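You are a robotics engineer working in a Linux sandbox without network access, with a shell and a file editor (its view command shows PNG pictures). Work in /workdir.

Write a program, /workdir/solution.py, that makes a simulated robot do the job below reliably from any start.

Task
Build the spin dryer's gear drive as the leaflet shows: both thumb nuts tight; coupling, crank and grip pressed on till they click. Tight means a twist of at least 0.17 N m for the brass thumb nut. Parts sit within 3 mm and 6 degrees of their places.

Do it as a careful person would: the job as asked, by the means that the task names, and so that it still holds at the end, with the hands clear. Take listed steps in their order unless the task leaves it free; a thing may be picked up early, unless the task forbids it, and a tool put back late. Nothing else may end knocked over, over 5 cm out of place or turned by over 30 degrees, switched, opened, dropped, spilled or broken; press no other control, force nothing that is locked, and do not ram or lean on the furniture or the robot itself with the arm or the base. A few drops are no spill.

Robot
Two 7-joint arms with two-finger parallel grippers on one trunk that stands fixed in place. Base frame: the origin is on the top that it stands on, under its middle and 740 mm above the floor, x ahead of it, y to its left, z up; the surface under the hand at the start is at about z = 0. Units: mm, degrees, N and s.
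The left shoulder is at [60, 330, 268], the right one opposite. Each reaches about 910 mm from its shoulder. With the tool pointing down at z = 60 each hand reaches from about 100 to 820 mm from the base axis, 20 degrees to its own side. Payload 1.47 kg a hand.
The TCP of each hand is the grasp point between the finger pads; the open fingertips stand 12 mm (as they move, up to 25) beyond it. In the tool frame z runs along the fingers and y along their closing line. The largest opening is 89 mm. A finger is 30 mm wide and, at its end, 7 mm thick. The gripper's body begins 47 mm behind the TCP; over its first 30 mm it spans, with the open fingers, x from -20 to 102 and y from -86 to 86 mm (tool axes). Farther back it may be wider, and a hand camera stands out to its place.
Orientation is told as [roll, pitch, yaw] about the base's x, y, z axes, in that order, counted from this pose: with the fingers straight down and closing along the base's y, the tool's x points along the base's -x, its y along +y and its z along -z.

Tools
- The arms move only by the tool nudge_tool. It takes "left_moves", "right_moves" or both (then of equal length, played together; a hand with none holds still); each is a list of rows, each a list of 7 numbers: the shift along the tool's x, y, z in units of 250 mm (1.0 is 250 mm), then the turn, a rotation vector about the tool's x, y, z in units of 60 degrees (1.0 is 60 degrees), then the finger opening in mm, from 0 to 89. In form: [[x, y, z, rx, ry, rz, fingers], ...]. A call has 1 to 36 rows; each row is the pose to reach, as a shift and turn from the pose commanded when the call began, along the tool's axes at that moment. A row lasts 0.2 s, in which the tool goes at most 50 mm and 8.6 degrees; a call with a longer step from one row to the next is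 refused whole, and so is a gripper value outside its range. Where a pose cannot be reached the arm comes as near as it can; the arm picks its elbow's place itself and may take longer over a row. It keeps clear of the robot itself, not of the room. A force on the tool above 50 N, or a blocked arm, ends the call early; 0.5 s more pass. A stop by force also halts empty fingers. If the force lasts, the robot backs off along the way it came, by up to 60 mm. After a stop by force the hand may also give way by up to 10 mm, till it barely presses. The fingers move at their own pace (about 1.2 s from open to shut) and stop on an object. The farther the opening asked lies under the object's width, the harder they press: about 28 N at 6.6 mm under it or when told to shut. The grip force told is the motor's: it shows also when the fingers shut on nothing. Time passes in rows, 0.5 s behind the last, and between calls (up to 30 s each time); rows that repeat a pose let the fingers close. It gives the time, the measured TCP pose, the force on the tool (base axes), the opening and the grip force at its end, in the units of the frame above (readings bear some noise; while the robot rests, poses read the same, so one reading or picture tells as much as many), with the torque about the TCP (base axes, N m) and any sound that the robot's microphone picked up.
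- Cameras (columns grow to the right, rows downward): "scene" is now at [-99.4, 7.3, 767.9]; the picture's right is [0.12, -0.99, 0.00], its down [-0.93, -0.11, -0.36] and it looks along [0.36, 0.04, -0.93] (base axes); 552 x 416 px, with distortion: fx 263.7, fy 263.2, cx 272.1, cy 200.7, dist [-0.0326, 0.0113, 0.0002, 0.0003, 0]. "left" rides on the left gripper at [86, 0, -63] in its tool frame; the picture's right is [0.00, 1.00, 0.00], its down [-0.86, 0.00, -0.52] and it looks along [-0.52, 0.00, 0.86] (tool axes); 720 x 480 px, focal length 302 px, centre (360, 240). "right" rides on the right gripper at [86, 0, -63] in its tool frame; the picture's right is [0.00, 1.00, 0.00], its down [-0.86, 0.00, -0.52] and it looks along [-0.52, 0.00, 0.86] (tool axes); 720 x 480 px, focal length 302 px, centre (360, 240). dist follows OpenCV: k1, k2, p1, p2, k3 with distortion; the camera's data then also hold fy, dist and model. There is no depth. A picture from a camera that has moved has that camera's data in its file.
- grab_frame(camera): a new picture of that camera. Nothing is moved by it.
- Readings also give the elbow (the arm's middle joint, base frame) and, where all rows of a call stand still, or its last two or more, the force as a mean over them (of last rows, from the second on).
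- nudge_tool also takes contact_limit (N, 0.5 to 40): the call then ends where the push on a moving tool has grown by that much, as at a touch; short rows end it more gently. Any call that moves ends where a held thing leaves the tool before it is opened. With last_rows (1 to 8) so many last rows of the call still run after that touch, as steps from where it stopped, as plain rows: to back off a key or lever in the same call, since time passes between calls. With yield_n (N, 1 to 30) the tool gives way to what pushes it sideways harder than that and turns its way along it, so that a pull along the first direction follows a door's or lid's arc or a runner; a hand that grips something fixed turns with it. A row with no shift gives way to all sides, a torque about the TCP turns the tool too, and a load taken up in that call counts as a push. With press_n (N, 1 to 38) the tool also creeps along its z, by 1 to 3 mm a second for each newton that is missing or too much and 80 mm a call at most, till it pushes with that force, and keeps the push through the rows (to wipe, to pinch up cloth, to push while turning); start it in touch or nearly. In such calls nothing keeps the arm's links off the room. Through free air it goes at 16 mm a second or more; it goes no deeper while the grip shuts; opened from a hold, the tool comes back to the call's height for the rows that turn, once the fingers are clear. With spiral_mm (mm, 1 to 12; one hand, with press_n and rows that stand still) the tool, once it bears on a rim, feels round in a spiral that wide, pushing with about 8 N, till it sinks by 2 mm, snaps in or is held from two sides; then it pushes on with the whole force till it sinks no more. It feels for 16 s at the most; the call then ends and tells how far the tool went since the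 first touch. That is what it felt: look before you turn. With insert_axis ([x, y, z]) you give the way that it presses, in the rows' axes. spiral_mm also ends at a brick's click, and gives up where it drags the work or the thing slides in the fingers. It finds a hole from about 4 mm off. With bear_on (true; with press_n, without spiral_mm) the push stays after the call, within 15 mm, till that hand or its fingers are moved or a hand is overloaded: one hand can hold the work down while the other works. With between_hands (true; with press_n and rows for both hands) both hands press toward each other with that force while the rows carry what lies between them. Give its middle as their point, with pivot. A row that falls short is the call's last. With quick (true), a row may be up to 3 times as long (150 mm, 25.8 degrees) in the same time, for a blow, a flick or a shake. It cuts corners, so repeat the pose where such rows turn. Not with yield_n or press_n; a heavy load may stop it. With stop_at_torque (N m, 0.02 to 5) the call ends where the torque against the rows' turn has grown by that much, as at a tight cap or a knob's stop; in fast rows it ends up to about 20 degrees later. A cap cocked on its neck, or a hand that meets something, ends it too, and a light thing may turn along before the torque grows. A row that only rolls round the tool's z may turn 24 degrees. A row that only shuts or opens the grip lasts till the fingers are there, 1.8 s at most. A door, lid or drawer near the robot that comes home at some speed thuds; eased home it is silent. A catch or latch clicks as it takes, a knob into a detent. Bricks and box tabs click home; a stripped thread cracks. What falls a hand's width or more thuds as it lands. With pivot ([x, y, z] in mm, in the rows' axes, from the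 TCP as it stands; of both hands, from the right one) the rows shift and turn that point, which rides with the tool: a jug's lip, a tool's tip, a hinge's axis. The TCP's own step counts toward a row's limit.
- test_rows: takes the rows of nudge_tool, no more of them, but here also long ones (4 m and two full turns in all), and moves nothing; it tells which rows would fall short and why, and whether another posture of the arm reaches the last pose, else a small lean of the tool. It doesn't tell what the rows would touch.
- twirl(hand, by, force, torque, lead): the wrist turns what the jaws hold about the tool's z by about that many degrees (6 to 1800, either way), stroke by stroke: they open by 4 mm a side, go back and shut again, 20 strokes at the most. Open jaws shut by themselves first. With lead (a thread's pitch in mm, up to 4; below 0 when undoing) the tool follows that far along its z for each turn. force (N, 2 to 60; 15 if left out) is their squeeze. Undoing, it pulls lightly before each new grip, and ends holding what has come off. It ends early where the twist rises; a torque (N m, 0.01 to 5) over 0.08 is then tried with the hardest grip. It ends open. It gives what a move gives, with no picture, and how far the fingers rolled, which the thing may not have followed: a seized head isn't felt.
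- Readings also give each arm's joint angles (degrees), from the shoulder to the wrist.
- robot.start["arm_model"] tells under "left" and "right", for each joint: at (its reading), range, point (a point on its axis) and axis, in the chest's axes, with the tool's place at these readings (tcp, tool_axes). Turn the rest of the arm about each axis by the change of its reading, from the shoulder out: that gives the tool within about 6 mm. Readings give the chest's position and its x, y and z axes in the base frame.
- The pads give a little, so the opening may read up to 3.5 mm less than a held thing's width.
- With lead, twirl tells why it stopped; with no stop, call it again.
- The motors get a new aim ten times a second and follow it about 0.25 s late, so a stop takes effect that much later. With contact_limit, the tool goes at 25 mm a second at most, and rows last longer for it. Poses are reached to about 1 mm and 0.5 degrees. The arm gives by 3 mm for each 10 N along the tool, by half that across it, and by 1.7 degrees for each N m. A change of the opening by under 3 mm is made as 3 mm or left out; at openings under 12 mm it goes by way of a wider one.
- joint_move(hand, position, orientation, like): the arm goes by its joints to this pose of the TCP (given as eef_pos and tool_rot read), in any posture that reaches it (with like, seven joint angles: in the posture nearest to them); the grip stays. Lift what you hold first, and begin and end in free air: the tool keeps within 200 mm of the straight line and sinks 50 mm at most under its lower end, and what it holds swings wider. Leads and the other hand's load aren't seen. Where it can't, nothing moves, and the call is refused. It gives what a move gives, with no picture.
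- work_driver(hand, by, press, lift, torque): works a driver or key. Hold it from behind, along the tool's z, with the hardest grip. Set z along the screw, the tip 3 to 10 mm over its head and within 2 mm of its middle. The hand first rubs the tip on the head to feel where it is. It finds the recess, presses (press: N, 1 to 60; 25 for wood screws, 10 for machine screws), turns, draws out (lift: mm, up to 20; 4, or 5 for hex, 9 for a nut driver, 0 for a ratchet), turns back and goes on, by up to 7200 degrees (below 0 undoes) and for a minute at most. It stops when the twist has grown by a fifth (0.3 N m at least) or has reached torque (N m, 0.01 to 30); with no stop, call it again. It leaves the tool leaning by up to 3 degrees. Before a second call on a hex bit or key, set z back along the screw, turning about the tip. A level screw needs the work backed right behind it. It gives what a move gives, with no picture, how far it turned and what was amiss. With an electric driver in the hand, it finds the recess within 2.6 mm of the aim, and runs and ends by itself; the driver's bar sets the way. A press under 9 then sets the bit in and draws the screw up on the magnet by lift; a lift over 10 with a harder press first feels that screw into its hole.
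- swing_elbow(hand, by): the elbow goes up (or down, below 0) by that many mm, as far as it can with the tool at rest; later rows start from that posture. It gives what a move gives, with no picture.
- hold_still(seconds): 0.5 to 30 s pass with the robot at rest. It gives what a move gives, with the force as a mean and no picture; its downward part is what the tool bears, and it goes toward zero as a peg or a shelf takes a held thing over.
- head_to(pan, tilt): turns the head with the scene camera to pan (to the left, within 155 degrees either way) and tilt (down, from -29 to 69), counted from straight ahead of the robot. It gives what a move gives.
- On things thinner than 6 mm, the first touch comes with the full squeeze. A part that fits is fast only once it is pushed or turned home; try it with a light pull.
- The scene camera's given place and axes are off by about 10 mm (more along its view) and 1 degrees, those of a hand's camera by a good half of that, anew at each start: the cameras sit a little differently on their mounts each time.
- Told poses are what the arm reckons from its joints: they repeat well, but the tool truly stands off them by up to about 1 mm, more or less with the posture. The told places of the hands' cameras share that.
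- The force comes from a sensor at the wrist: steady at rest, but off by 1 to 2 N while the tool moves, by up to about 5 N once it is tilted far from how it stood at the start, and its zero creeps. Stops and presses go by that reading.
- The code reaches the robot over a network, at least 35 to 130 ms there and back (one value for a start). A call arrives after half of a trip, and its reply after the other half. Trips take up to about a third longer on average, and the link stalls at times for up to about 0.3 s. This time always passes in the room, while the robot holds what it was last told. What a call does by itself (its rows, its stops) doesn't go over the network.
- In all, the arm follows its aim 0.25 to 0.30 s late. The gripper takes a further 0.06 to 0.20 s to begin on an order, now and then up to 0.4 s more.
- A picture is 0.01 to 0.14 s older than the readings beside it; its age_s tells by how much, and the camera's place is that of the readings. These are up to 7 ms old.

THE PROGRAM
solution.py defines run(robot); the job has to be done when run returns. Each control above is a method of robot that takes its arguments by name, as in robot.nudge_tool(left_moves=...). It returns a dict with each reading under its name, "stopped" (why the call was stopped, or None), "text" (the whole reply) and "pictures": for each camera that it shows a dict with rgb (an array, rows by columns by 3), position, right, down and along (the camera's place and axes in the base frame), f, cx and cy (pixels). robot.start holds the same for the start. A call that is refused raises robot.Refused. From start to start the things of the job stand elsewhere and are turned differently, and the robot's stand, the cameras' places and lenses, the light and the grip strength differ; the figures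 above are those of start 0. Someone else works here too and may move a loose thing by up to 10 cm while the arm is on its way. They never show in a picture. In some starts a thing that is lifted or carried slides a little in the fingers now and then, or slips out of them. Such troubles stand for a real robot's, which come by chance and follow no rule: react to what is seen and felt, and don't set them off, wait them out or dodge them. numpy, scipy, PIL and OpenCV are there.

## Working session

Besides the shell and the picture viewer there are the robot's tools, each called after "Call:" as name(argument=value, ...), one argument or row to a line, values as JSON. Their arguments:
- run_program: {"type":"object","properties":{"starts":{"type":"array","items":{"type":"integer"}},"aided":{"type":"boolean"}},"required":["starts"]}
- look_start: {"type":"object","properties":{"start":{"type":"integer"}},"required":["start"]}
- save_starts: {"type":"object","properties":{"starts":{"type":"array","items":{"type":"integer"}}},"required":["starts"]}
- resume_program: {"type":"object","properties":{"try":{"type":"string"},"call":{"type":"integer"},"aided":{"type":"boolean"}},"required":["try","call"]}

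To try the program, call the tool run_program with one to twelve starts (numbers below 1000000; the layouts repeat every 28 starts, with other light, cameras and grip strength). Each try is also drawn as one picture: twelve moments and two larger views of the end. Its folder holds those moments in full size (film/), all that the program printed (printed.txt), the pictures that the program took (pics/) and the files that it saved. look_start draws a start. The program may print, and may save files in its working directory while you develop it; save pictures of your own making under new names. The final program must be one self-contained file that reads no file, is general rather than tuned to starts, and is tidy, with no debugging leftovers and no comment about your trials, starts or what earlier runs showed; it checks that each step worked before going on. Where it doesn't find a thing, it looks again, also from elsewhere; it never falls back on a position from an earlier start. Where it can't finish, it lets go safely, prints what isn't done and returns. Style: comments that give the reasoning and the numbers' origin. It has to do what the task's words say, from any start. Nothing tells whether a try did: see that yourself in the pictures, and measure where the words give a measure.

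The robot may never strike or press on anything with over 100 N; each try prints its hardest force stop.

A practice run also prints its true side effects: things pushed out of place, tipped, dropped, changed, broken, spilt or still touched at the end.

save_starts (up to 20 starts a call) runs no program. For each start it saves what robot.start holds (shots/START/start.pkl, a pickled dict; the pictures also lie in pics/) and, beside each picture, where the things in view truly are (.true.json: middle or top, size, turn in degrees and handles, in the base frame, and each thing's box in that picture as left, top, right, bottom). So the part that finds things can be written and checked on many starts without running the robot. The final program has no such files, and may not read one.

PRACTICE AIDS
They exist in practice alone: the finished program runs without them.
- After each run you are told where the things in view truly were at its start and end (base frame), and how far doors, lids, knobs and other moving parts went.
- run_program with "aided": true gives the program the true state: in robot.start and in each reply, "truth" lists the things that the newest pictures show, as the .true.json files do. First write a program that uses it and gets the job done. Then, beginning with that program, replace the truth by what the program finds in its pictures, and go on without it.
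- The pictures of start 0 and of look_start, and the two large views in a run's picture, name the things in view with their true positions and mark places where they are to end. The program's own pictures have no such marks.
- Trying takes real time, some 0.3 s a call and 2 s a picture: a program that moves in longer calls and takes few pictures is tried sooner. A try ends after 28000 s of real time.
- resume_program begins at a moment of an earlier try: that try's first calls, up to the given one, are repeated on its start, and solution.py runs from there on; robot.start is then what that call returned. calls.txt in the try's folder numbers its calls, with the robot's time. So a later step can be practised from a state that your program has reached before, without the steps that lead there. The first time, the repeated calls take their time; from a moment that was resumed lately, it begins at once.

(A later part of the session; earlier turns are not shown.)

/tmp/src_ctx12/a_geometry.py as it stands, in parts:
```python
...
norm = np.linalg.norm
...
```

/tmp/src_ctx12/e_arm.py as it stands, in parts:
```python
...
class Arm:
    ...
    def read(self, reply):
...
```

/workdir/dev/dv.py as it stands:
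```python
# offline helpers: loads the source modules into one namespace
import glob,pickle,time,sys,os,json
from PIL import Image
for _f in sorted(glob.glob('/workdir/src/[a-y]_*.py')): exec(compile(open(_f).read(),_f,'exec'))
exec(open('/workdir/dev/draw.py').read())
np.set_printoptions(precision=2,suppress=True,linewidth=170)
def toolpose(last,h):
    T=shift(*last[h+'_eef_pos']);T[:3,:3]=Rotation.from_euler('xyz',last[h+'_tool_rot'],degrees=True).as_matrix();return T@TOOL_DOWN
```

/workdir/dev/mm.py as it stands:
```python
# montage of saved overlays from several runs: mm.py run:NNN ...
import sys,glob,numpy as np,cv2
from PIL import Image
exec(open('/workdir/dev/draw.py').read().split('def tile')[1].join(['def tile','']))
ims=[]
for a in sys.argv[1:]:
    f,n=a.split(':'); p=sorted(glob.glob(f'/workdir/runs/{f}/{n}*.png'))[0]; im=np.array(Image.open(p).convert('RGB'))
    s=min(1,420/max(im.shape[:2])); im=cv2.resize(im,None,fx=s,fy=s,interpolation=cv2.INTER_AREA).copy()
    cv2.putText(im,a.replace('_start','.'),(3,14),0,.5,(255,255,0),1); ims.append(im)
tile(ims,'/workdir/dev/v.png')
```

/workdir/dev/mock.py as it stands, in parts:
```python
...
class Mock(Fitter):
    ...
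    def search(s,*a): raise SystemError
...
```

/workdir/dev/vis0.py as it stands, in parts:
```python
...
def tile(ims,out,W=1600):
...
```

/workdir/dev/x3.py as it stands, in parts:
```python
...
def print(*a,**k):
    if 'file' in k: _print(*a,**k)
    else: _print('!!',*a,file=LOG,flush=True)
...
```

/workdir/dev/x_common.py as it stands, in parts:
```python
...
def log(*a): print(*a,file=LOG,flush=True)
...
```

View /workdir/dev/v.png

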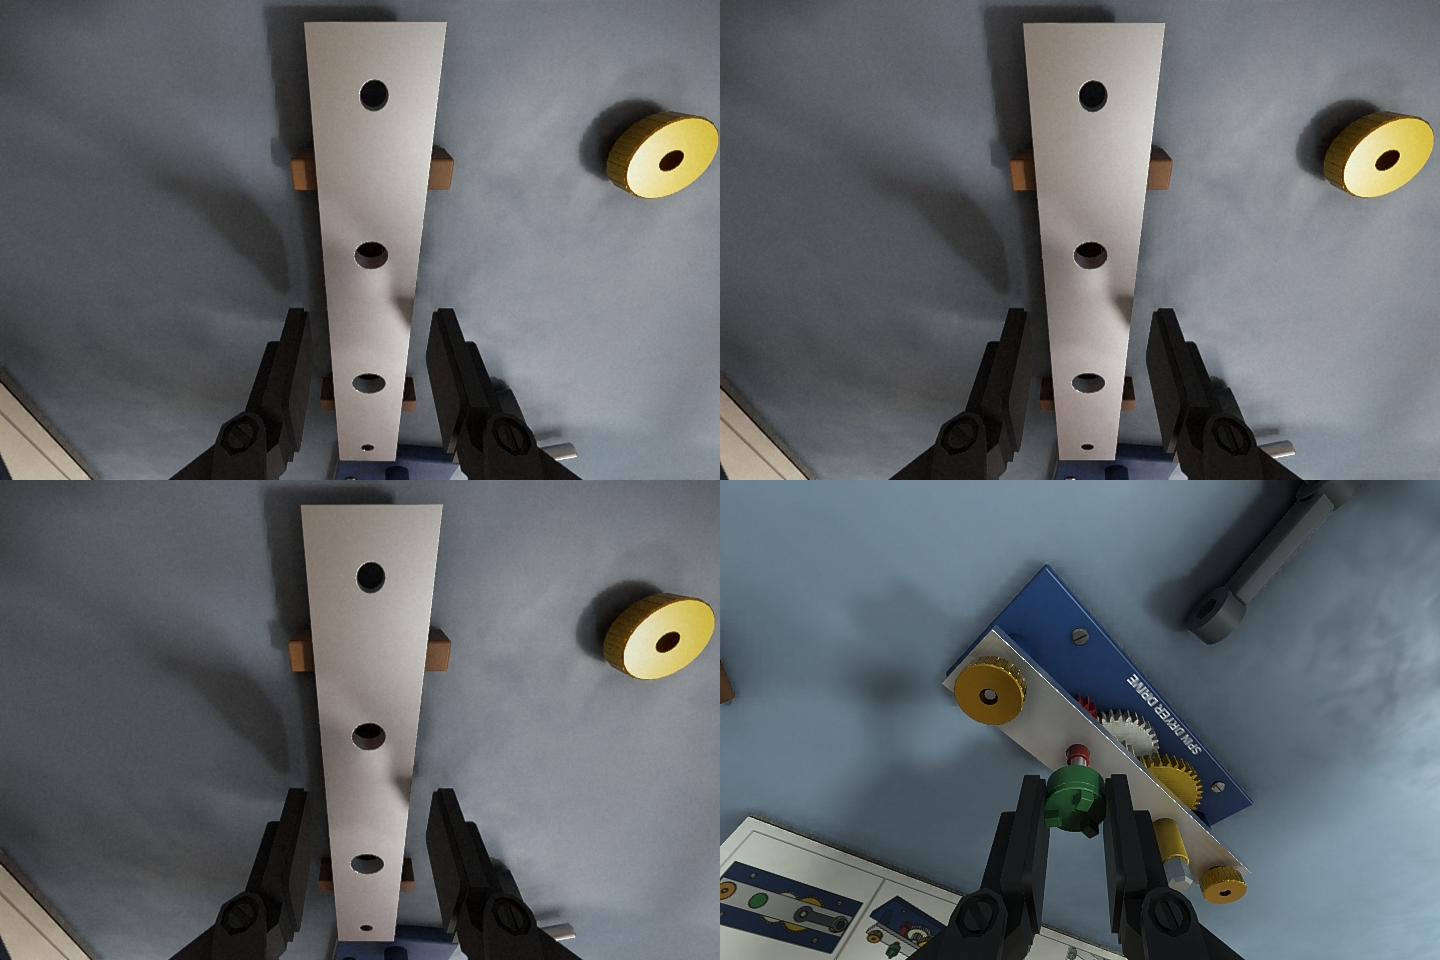

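```bash
cd /workdir && sed -n 408,420p runs/043_start172/log.txt | grep -v "^#" | cut -c1-200; ls runs/043_start172/*coupling*png; python - <<'E'
exec(open('/workdir/dev/dv.py').read())
fs=sorted(glob.glob('runs/043_start172/*coupling*png'))[:4]
tile([np.array(Image.open(f).convert('RGB')) for f in fs],'dev/v.png')
E
python - <<'E'
import glob,re,numpy as np,collections
M=collections.defaultdict(list)
for f in sorted(glob.glob('/workdir/runs/04[013]*/log.txt')):
    for l in open(f):
        if l.startswith('TAKE'): key=l.split()[1]
        if l.startswith('  held'): M[key].append(float(re.search(r' m([\d.]+)',l)[1]))
        if l.startswith('  load'):
            a=re.findall(r'\[([^\]]*)\]',l); r=np.array(a[1].split(),float)
            if abs(r).max()>1.5: print(f.split('/')[-2],key,l.strip()[:130])
for k in M: print(k,np.percentile(M[k],[0,10,50,90]).round(2))
E
```

```text
  base [322.1 258.7  -0.2] y-95.6 t0.0 m0.69 pinion:-15(0.92) white:-8(0.01) yellow:-29(0.99)
  INSPECT nut [-0.3  0.1  0.3] y75.8 t0.0 m0.75 TRUTH d[ 0.6 -0.6  0.6] y72.0 t0 z[52.0, 65.0]
TAKE coupling left [ 0.   0.  28.5] lean 0 rate 13.6 cpu 71
  seen coupling [384.5 168.    0. ] y36.5 t0.0 d [-2.5  2.2] m0.41 TRUTH d[-4.5  2.   0. ] y68.0 t0 z[0.0, 16.0]
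  seen coupling [385.3 168.8   0. ] y72.5 t0.0 d [0.7 0.8] m0.30 TRUTH d[-3.7  2.8  0. ] y68.0 t0 z[0.0, 16.0]
runs/043_start172/313_coupling_seen.png
runs/043_start172/315_coupling_seen.png
runs/043_start172/320_coupling_shut.png
runs/043_start172/327_coupling_load.png
runs/043_start172/351_coupling_after.png
runs/043_start172/360_coupling_free.png
runs/043_start172/363_coupling_seen.png
runs/043_start172/365_coupling_seen.png
runs/043_start172/370_coupling_shut.png
runs/043_start172/381_coupling_load.png
runs/043_start172/388_coupling_seen.png
runs/043_start172/390_coupling_seen.png
runs/043_start172/395_coupling_shut.png
runs/043_start172/402_coupling_load.png
040_start131 pinion load [-0.7 -0.1 37.9] [ 0.  -2.9 -0. ] m0.47 TRUTH d[0.8 1.5 0.7] y47.0 t0 z[49.0, 105.0]
040_start131 spacer load [ 3.6  0.1 30.8] [ -0.  -14.6   0. ] m0.43 TRUTH d[-0.4 -0.1 -1.6] y7.0 t0 z[51.0, 64.0]
040_start131 bridge load [-40.5   0.   46. ] [ 0. -7.  0.] m0.37 TRUTH d[ 0.2 -0.4 -1.6] y1.0 t8 z[13.0, 47.0]
040_start131 bridge load [-9.1  0.2 33.8] [-0.  -4.6 -0. ] m0.41 TRUTH d[ 0.1 -0.1 -0.9] y1.0 t8 z[10.0, 44.0]
040_start131 nut load [-10.7   0.2  32.7] [ 0.1 22.2 -0.1] m0.69 TRUTH d[ 3.1  0.9 -1.3] y35.0 t1 z[23.0, 36.0]
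040_start131 nut load [ 0.2  0.1 28. ] [-0.   3.2 -0. ] m0.82 TRUTH d[ 1.8 -0.3  0.6] y-137.0 t0 z[74.0, 87.0]
040_start132 pinion load [-12.3   0.2  24. ] [-0.   2.3  0. ] m0.59 TRUTH d[-0.8  0.   0.8] y19.0 t17 z[20.0, 80.0]
040_start132 spacer load [-7.5 -0.1 27.7] [ 0.  -4.9 -0. ] m0.47 TRUTH d[-0.5 -0.2  0.1] y-103.0 t0 z[52.0, 65.0]
040_start132 crank load [15.5 60.7 42.8] [0.  1.9 0. ] m0.76 TRUTH d[-0.  -0.3 -0.9] y-72.0 t0 z[20.0, 58.0]
040_start133 nut load [11.3  0.1 33. ] [ 0. -3.  0.] m0.66 TRUTH d[-1.6 -2.2 -1.1] y-165.0 t0 z[20.0, 33.0]
040_start135 pinion load [-12.6   0.3  20.1] [  0.2 -11.   -0.1] m0.46 TRUTH d[-0.6  1.   0.9] y99.0 t23 z[20.0, 80.0]
040_start135 yellow load [-3.5 -0.3 20. ] [ 0.  -5.2 -0. ] m0.36 TRUTH d[-0.6 -0.5 -1.3] y136.0 t23 z[16.0, 104.0]
040_start135 yellow load [-1.3 -0.1 54.8] [ 0.  -1.8 -0. ] m0.42 TRUTH d[ 0.4 -0.6 -0.2] y-112.0 t0 z[52.0, 114.0]
040_start136 coupling load [ 0.1 -0.1 29.6] [ 0.  -2.5 -0. ] m0.62 TRUTH d[ 0.5 -0.3  0.2] y-116.0 t0 z[79.0, 96.0]
040_start137 spacer load [-1.2  6.5 23.6] [-0.  -7.1 -0.1] m0.95 TRUTH d[-0.7 -0.3 -0.5] y36.0 t89 z[17.0, 42.0]
040_start137 bridge load [-55.2  -0.2  20. ] [ 0.  -6.1  0. ] m0.48 TRUTH d[-0.2  0.   3.7] y72.0 t3 z[17.0, 35.0]
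040_start157 spacer load [-9.4 -0.2 27.1] [-0.1  5.5  0. ] m0.55 TRUTH d[ 0.8  0.1 -1.2] y106.0 t1 z[26.0, 39.0]
040_start157 nut load [-6.9 -0.  28.2] [ 0.   7.1 -0. ] m0.75 TRUTH d[ 0.6 -0.3 -0.7] y-174.0 t2 z[26.0, 40.0]
040_start157 nut load [ 0.   0.  28.1] [0.  1.6 0. ] m0.84 TRUTH d[ 0.4 -0.1  0.4] y144.0 t0 z[75.0, 88.0]
041_start159 yellow load [-0.4  0.2 55.3] [ 0.  -1.9  0. ] m0.40 TRUTH d[-0.4 -0.2 -0.2] y-51.0 t0 z[52.0, 114.0]
041_start160 nut load [-0.1 -0.  28. ] [-0.   1.9  0. ] m0.68 TRUTH d[ 1.8 -1.5  0.6] y-93.0 t0 z[75.0, 88.0]
041_start160 crank load [-28.1 -62.   29. ] [ 0.  -1.6 -0. ] m0.59 TRUTH d[ 1.   1.2 -0.8] y109.0 t1 z[19.0, 59.0]
041_start160 grip load [ 1.6  0.  46.8] [-0.  -3.6 -0. ] m0.87 TRUTH d[-0.   0.5 -0.5] y-90.0 t0 z[20.0, 58.0]
041_start160 grip load [-0.3  0.  40.2] [-0.  -2.4 -0. ] m0.93 TRUTH d[ 0.2 -1.9 -0.3] y172.0 t0 z[123.0, 161.0]
041_start161 crank load [-26.5 -61.9  31.1] [ 0.  -4.9 -0. ] m0.39 TRUTH d[-0.6  0.7 -1.3] y148.0 t5 z[21.0, 61.0]
041_start162 crank load [-25.8   6.2   8.7] [ 0.   2.1 -0. ] m0.67 TRUTH d[-0.1  0.7 -0.8] y-36.0 t88 z[17.0, 47.0]
041_start163 crank load [-26.5 -61.6  32.4] [-0.  -1.6  0. ] m0.59 TRUTH d[ 1.3 -0.8 -0. ] y-35.0 t0 z[20.0, 58.0]
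041_start165 crank load [-21.8 -62.6  39. ] [ 0.1 -5.8 -0.1] m0.27 TRUTH d[-0.5 -2.  -4.5] y-68.0 t4 z[20.0, 63.0]
041_start166 spacer load [-18.3  -0.1  29.1] [ 0.  -1.7 -0. ] m0.78 TRUTH d[-0.6 -0.  -2.4] y112.0 t0 z[20.0, 33.0]
041_start166 spacer load [ 5.4  0.1 31.2] [-0. -8. -0.] m0.47 TRUTH d[-0.1  1.8 -2.4] y-6.0 t0 z[52.0, 65.0]
041_start166 nut load [ 0.3  0.  27.6] [-0.  3.  0.] m0.67 TRUTH d[-0.5 -1.3  0.1] y86.0 t0 z[75.0, 88.0]
041_start166 grip load [-0.8 -0.1 40.4] [ 0.  -1.7 -0. ] m0.93 TRUTH d[-0.2  0.5 -0.5] y139.0 t3 z[119.0, 159.0]
041_start169 nut load [ 0.5 -0.1 27.7] [0.  3.5 0. ] m0.73 TRUTH d[-0.6 -1.5 -0.3] y-111.0 t0 z[75.0, 88.0]
041_start169 nut load [ 0.1  0.1 28.5] [ 0.   2.8 -0. ] m0.70 TRUTH d[-1.3 -1.1  0.3] y-18.0 t1 z[74.0, 88.0]
041_start169 grip load [-26.8  -0.4  38.1] [-0.  3.  0.] m0.72 TRUTH d[ 0.7 -0.8 -0.1] y125.0 t2 z[18.0, 58.0]
041_start169 grip load [-0.4 -0.1 41.1] [ 0.  -1.6 -0. ] m0.92 TRUTH d[-0.5  0.3 -0.7] y134.0 t5 z[116.0, 156.0]
041_start170 nut load [ 0.8 -0.1 27.8] [0.  2.8 0. ] m0.68 TRUTH d[0.5 0.6 0.4] y35.0 t0 z[74.0, 87.0]
041_start170 grip load [ 1.   0.3 34.1] [-0.   2.2 -0. ] m0.81 TRUTH d[0.6 0.2 0.5] y-117.0 t0 z[19.0, 58.0]
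043_start171 crank load [-29.  -61.   27.3] [-0.  -5.7  0. ] m0.41 TRUTH d[-0.5 -0.   0.2] y-177.0 t1 z[20.0, 58.0]
043_start171 grip load [-22.7  -0.1  15.6] [ 0.   5.6 -0. ] m0.86 TRUTH d[0.2 1.1 0.9] y143.0 t90 z[19.0, 42.0]
043_start171 grip load [-20.4   0.2  45. ] [ 0.1  9.6 -0.1] m0.91 TRUTH d[ 1.7  2.3 -1. ] y-115.0 t1 z[18.0, 56.0]
043_start172 coupling load [ 1.5  0.1 33.5] [0.  5.7 0. ] m0.37 TRUTH d[ 3.7  2.6 -5.5] y-40.0 t0 z[80.0, 96.0]
043_start173 pinion load [ 1.6  0.1 39.1] [-0.   3.9  0. ] m0.37 TRUTH d[1.4 2.3 0.1] y173.0 t0 z[48.0, 104.0]
043_start173 nut load [-0.  -0.1 27.4] [-0.   2.1  0. ] m0.67 TRUTH d[-1.2  1.8  0.5] y-36.0 t1 z[74.0, 88.0]
043_start173 nut load [ 0.9 -0.2 28.6] [0. 2. 0.] m0.68 TRUTH d[-1.3 -1.6  0. ] y-107.0 t0 z[75.0, 88.0]
043_start173 crank load [-29.4 -62.3  29.5] [ 0.  -1.9 -0. ] m0.65 TRUTH d[ 1.5  0.8 -0.6] y73.0 t0 z[21.0, 60.0]
043_start173 grip load [-24.5  -0.2  45.2] [ 0.   5.6 -0. ] m0.78 TRUTH d[ 2.5 -1.3 -0.8] y112.0 t3 z[15.0, 55.0]
043_start174 nut load [ 0.5  0.1 28.6] [-0.   3.5 -0. ] m0.66 TRUTH d[-0.7  2.2  0.1] y16.0 t0 z[74.0, 87.0]
043_start174 grip load [-0.8  0.2 40.1] [ 0.  -2.9  0.1] m0.85 TRUTH d[-0.3  0.1 -0.5] y30.0 t3 z[119.0, 158.0]
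043_start175 crank load [-27.2 -60.3  24.7] [-0.  -7.4  0. ] m0.55 TRUTH d[-1.8 -0.   2.5] y74.0 t9 z[18.0, 60.0]
043_start176 crank load [-20.9 -62.7  35.8] [ 0.  -2.6 -0. ] m0.45 TRUTH d[ 1.   0.9 -2.8] y37.0 t1 z[24.0, 63.0]
043_start176 grip load [ 8.6 -0.3 47.9] [-0.  -5.4 -0. ] m0.71 TRUTH d[ 0.8  1.4 -0.2] y-126.0 t0 z[20.0, 58.0]
043_start177 pinion load [-0.6 -0.1 38.9] [-0.  -2.6 -0. ] m0.52 TRUTH d[-0.3 -1.   0.5] y7.0 t0 z[48.0, 104.0]
043_start177 nut load [ 0.2 -0.  27.7] [-0.   2.8  0. ] m0.78 TRUTH d[ 0.9 -0.6  0.8] y-146.0 t0 z[74.0, 87.0]
043_start178 grip load [-29.2   0.   31.8] [-0.   2.1  0. ] m0.75 TRUTH d[ 0.1 -0.3  0.7] y-144.0 t1 z[19.0, 57.0]
043_start178 grip load [-0.6  0.2 40.6] [-0.  -1.6  0. ] m0.93 TRUTH d[-0.3  0.1 -0.4] y84.0 t0 z[124.0, 162.0]
043_start179 spacer load [ 3.3  0.1 31.1] [  0.  -14.6  -0.1] m0.45 TRUTH d[-0.1  0.2 -2.8] y-102.0 t0 z[52.0, 65.0]
043_start179 grip load [ 1.  19.  18.8] [-0. 11. -0.] m0.62 TRUTH d[ 0.5 -0.6  0.7] y-30.0 t89 z[18.0, 43.0]
043_start181 spacer load [ 3.5  0.2 30.6] [  0.  -13.4   0. ] m0.41 TRUTH d[ 0.2  1.7 -1.8] y-163.0 t0 z[52.0, 65.0]
pinion [0.21 0.34 0.42 0.53]
white [0.3  0.57 0.7  0.75]
spacer [0.33 0.37 0.44 0.56]
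yellow [0.22 0.56 0.68 0.72]
bridge [0.5  0.56 0.73 0.83]
nut [0.45 0.52 0.69 0.75]
coupling [0.24 0.34 0.43 0.54]
crank [0.31 0.39 0.59 0.7 ]
grip [0.1  0.43 0.66 0.88]
```

View /workdir/dev/v.png

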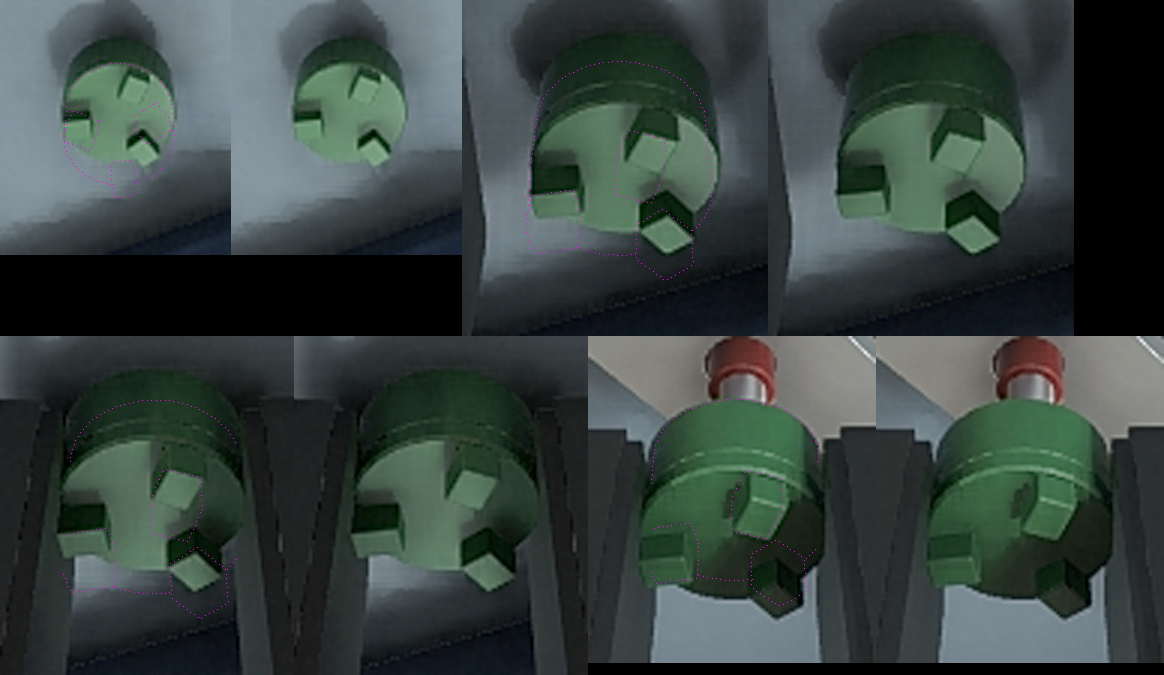

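```bash
cd /workdir && python - <<'E'
import glob,re,numpy as np,collections
N=collections.Counter()
for f in sorted(glob.glob('/workdir/runs/0[34]*/log.txt')):
    if '/042' in f: continue
    for l in open(f):
        if l[0]=='#': n=int(l.split()[0][1:])
        if l.startswith(('TAKE','DRAG')): k=0
        if l.startswith('  seen'):
            k+=1; m=re.search(r' m([\d.]+) TRUTH d\[(.*)\] y(\S+) t(\S+)',l); key=l.split()[1]
            if not m: continue
            N[key]+=1; d=np.array(m[2].split(),float); e=np.linalg.norm(d)
            if key!='bridge' and ((e>3.2 and 'None' not in l) or (e<10 and 'None' in l)): print(f.split('/')[-2],n,key,'look',k,'GONE' if 'None' in l else '',m[1],d,'t',m[4])
print(N)
E
python dev/mm.py 043_start179:$(ls runs/043_start179/*spacer_load.png | head -1 | xargs basename | cut -c1-3) 043_start181:$(ls runs/043_start181/*spacer_load.png | tail -1 | xargs basename | cut -c1-3) 043_start180:$(ls runs/043_start180/*spacer_load.png | tail -1 | xargs basename | cut -c1-3)
```

```text
031_start17 45 white look 1 GONE 0.26 [ 2.8 -2.4  0. ] t 0
031_start18 181 nut look 1  0.48 [ 1.7  3.5 -2. ] t 0
031_start18 183 nut look 2  0.34 [ 3.1  4.6 -2. ] t 0
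031_start18 244 nut look 1  0.51 [ 1.6  3.6 -2.1] t 0
031_start18 246 nut look 2  0.33 [ 3.2  4.6 -2.1] t 0
031_start19 294 nut look 1  0.44 [ 0.   3.7 -1.8] t 0
031_start19 308 nut look 1 GONE 0.14 [-0.  -1.  -1.8] t 0
031_start19 325 nut look 1  0.34 [ 55.4 -64.2 -50.6] t 0
031_start19 345 nut look 1  0.65 [ 49.2 -62.7 -50.1] t 0
031_start21 54 pinion look 1  0.34 [ 2.9 -1.7  0. ] t 0
031_start24 82 pinion look 1  0.37 [-3.9 -3.7  0. ] t 0
034_start20 292 yellow look 1  0.64 [120.9 199.3   0. ] t 0
034_start20 294 yellow look 2  0.63 [121.1 199.6   0. ] t 0
034_start23 315 nut look 1  0.62 [-0.1  0.9 -6. ] t 180
034_start23 317 nut look 2  0.53 [ 0.5  0.1 -6. ] t 180
034_start25 230 nut look 2  0.42 [-3.   1.6 -1.9] t 173
034_start25 239 nut look 2  0.41 [-4.8  0.4  0.1] t 180
034_start25 248 nut look 2  0.42 [-4.5  1.   0.1] t 180
034_start25 257 nut look 2  0.42 [-5.1  0.3  0.1] t 180
034_start25 266 nut look 2  0.47 [-4.2  1.3  0.1] t 180
034_start25 275 nut look 2  0.42 [-6.   1.2  0.1] t 180
034_start26 116 white look 1 GONE 0.30 [ 3.5 -0.2 -1.1] t 0
034_start27 301 nut look 1  0.46 [ 3.6 -1.5  7.8] t 0
034_start27 303 nut look 2  0.40 [ 2.1 -1.3  7.8] t 0
034_start27 308 nut look 1  0.49 [3.4 3.2 7.8] t 0
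034_start27 310 nut look 2  0.26 [3.2 3.1 7.8] t 0
034_start27 315 nut look 1  0.49 [ 3.5 -1.3  7.8] t 0
034_start27 317 nut look 2  0.40 [ 2.2 -0.9  7.8] t 0
034_start27 322 nut look 1  0.46 [3.5 2.9 7.8] t 0
034_start27 324 nut look 2  0.27 [3.3 3.  7.8] t 0
034_start27 329 nut look 1  0.52 [ 3.5 -1.1  7.8] t 0
034_start27 331 nut look 2  0.41 [ 2.  -1.3  7.8] t 0
034_start27 336 nut look 1  0.45 [3.6 3.2 7.8] t 0
034_start27 338 nut look 2 GONE 0.14 [3.6 3.2 7.8] t 0
035_start0 150 spacer look 1  0.65 [ 1.5  0.7 -7.6] t 180
035_start0 152 spacer look 2  0.46 [ 1.3  0.7 -7.6] t 180
035_start0 197 yellow look 1  0.69 [ 70.  -94.2   0. ] t 0
035_start0 199 yellow look 2  0.64 [ 71.7 -93.8   0. ] t 0
035_start1 55 pinion look 1  0.50 [-1.4 -2.5 -1.9] t 98
035_start1 57 pinion look 2  0.38 [-2.4 -3.1 -1.9] t 98
035_start19 194 yellow look 1  0.60 [ 88.7 -76.4  -8.4] t 0
035_start19 196 yellow look 2  0.50 [ 89.4 -76.1  -8.4] t 0
035_start19 228 yellow look 1  0.74 [121.2 200.6   0. ] t 0
035_start19 230 yellow look 2  0.68 [120.6 200.8   0. ] t 0
035_start19 531 nut look 1  0.52 [-9.7  2.7 -5.5] t 150
035_start19 533 nut look 2  0.34 [-11.8   1.9  -5.5] t 150
035_start19 549 nut look 2  0.36 [-2.  -4.6 -0.5] t 178
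035_start25 149 spacer look 1  0.36 [ 6.4 -1.2 -0.6] t 0
035_start25 151 spacer look 2  0.24 [ 6.4 -1.1 -0.6] t 0
035_start3 172 pinion look 2  0.50 [-3.4 -2.   0.5] t 98
035_start3 247 white look 2  0.29 [ 1.7 -2.6  2.7] t 0
035_start3 264 white look 1  0.37 [-1.  -3.2  0. ] t 0
035_start3 501 nut look 2  0.31 [ 1.3  4.1 -0.5] t 180
035_start3 517 nut look 1  0.41 [ 8.8 -2.7  6.9] t 147
035_start3 539 nut look 1  0.72 [ 2.1 -1.5 -3.8] t 147
035_start3 541 nut look 2  0.71 [ 2.  -1.4 -3.8] t 147
035_start4 90 white look 2  0.38 [-2.3  2.8 -0.7] t 128
035_start4 156 spacer look 1  0.76 [-1.1 -3.2 -2.6] t 169
035_start4 158 spacer look 2  0.57 [-0.2 -3.6 -2.6] t 169
036_start1 218 pinion look 1  0.37 [ 0.2 -4.1  0.5] t 98
036_start11 353 nut look 1  0.58 [-4.3 -0.8 -0.1] t 137
036_start11 363 nut look 2  0.33 [-3.3 -0.4 -0.1] t 137
036_start11 683 coupling look 2  0.32 [ 0.9  3.3 -0.2] t 89
036_start12 652 grip look 1  0.79 [ 2.  -3.1 -0. ] t 90
036_start2 271 spacer look 1  0.76 [  3.1 -31.  -83.6] t 0
036_start2 273 spacer look 2  0.55 [  3.3 -31.  -83.6] t 0
036_start2 401 nut look 1 GONE 0.10 [-6.2  0.6 -0.5] t 0
036_start2 539 nut look 1  0.37 [ 0.1 10.5  5.4] t 0
036_start3 543 nut look 1  0.43 [-6.8  7.8  5.4] t 0
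036_start6 89 pinion look 2  0.29 [-1.8 -2.6 -0.5] t 98
036_start6 555 crank look 1  0.35 [-11.4  -3.8  -0.5] t 90
036_start6 557 crank look 2  0.33 [-11.2  -3.6  -0.5] t 90
036_start6 567 crank look 1  0.45 [-7.1 -1.3 -0.5] t 90
036_start6 569 crank look 2  0.42 [-8.2 -1.1 -0.5] t 90
036_start6 578 crank look 1  0.51 [-5.2 -1.4 -0.5] t 90
036_start6 580 crank look 2  0.47 [-5.  -1.6 -0.5] t 90
036_start6 593 crank look 1  0.55 [-6.3 -0.6 -0.5] t 90
036_start6 595 crank look 2  0.34 [-6.2 -0.7 -0.5] t 90
036_start7 125 white look 1 GONE 0.33 [2.7 0.4 0. ] t 0
040_start131 792 coupling look 1  0.52 [-25.3  88.8 -80.6] t 0
040_start131 796 coupling look 1  0.54 [-23.8  87.3 -80.6] t 0
040_start131 798 coupling look 2  0.39 [-24.1  87.4 -80.6] t 0
040_start131 820 coupling look 1  0.58 [-2.9  1.4 -0.2] t 87
040_start131 837 coupling look 1  0.55 [-3.   1.3 -0.2] t 87
040_start131 855 coupling look 1  0.58 [-3.1  1.6 -0.2] t 87
040_start131 872 coupling look 1  0.59 [-3.5  1.5 -0.2] t 87
040_start131 888 coupling look 1  0.61 [-3.1  1.5 -0.2] t 87
040_start132 627 grip look 1  0.35 [11.9 -4.4  0.3] t 90
040_start132 643 grip look 2  0.47 [ 2.9 -2.2  0.1] t 90
040_start133 393 nut look 1  0.36 [  31.7 -129.7   31. ] t 0
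040_start133 395 nut look 2  0.24 [  30.6 -130.3   31. ] t 0
040_start133 407 nut look 1  0.37 [  30.7 -120.8   31. ] t 0
040_start133 624 crank look 2  0.37 [-3.2  0.3 -0.5] t 90
040_start134 29 pinion look 2  0.54 [-3.6 -0.7  0. ] t 0
040_start134 126 white look 1  0.39 [-3.8  0.6  0. ] t 0
040_start134 128 white look 2  0.32 [-3.9  0.5  0. ] t 0
040_start134 386 spacer look 1  0.34 [ 451.4 -223.6  740. ] t 90
040_start137 94 spacer look 1  0.71 [ -1.2 -13.5  -0.6] t 90
040_start137 378 nut look 1  0.38 [-13.3  -0.4  -9.5] t 0
040_start137 436 nut look 1  0.37 [0.4 0.4 4.7] t 50
040_start137 561 nut look 1  0.34 [ 31.6 -55.6 -20.6] t 0
040_start157 187 spacer look 1  0.39 [-0.7  3.2 -5.7] t 45
040_start157 428 nut look 1  0.71 [  9.2   4.4 -16.5] t 140
040_start157 430 nut look 2  0.56 [  9.1   3.9 -16.5] t 140
041_start160 420 crank look 1  0.51 [ 5.2 -0.4 -0.5] t 90
041_start160 422 crank look 2  0.47 [ 4.7  0.1 -0.5] t 90
041_start163 325 crank look 1  0.56 [-0.5  4.4 -0.5] t 90
041_start170 539 grip look 1  0.51 [-5.5  1.6 -8.1] t 0
041_start170 541 grip look 2  0.25 [-4.3  1.  -8.1] t 0
043_start172 313 coupling look 1  0.41 [-4.5  2.   0. ] t 0
043_start172 315 coupling look 2  0.30 [-3.7  2.8  0. ] t 0
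043_start173 34 pinion look 1  0.35 [-4.4 -0.4  0. ] t 0
043_start173 64 white look 1  0.34 [-5.2 -0.8  0. ] t 0
043_start173 66 white look 2  0.29 [-4.4 -0.8  0. ] t 0
043_start174 327 crank look 1  0.67 [ 3.4 -0.3 -0.5] t 90
043_start176 336 crank look 1  0.56 [-0.7  3.2 -0.5] t 90
043_start176 338 crank look 2  0.43 [-1.9  5.1 -0.5] t 90
Counter({'nut': 503, 'pinion': 339, 'grip': 320, 'bridge': 291, 'crank': 253, 'white': 240, 'yellow': 215, 'spacer': 201, 'coupling': 201})
```

View /workdir/dev/v.png

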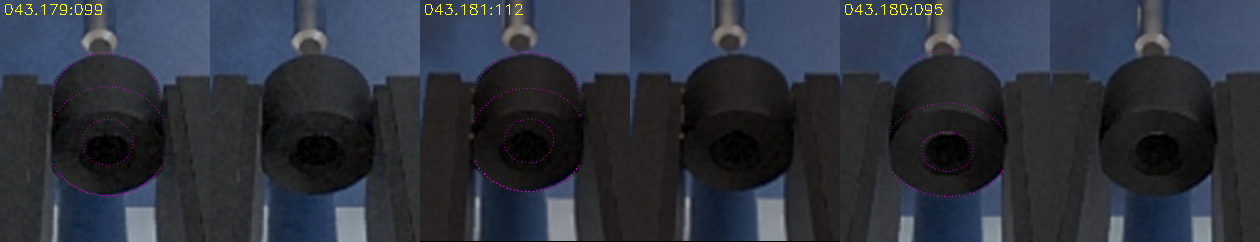

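```bash
cd /workdir && ls && wc -l src/*.py && ls runs | tail -20
```

```text
dev
pics
runs
shots
solution.py
src
start0
   143 src/a_geometry.py
   147 src/b_things.py
   159 src/c_vision.py
   269 src/d_room.py
   224 src/e_arm.py
   274 src/f_bench.py
   234 src/g_search.py
   360 src/h_handling.py
   441 src/i_fitting.py
    10 src/y_run.py
  2261 total
041_start165
041_start166
041_start167
041_start168
041_start169
041_start170
042_start1
042_start27
043_start171
043_start172
043_start173
043_start174
043_start175
043_start176
043_start177
043_start178
043_start179
043_start180
043_start181
043_start182
```

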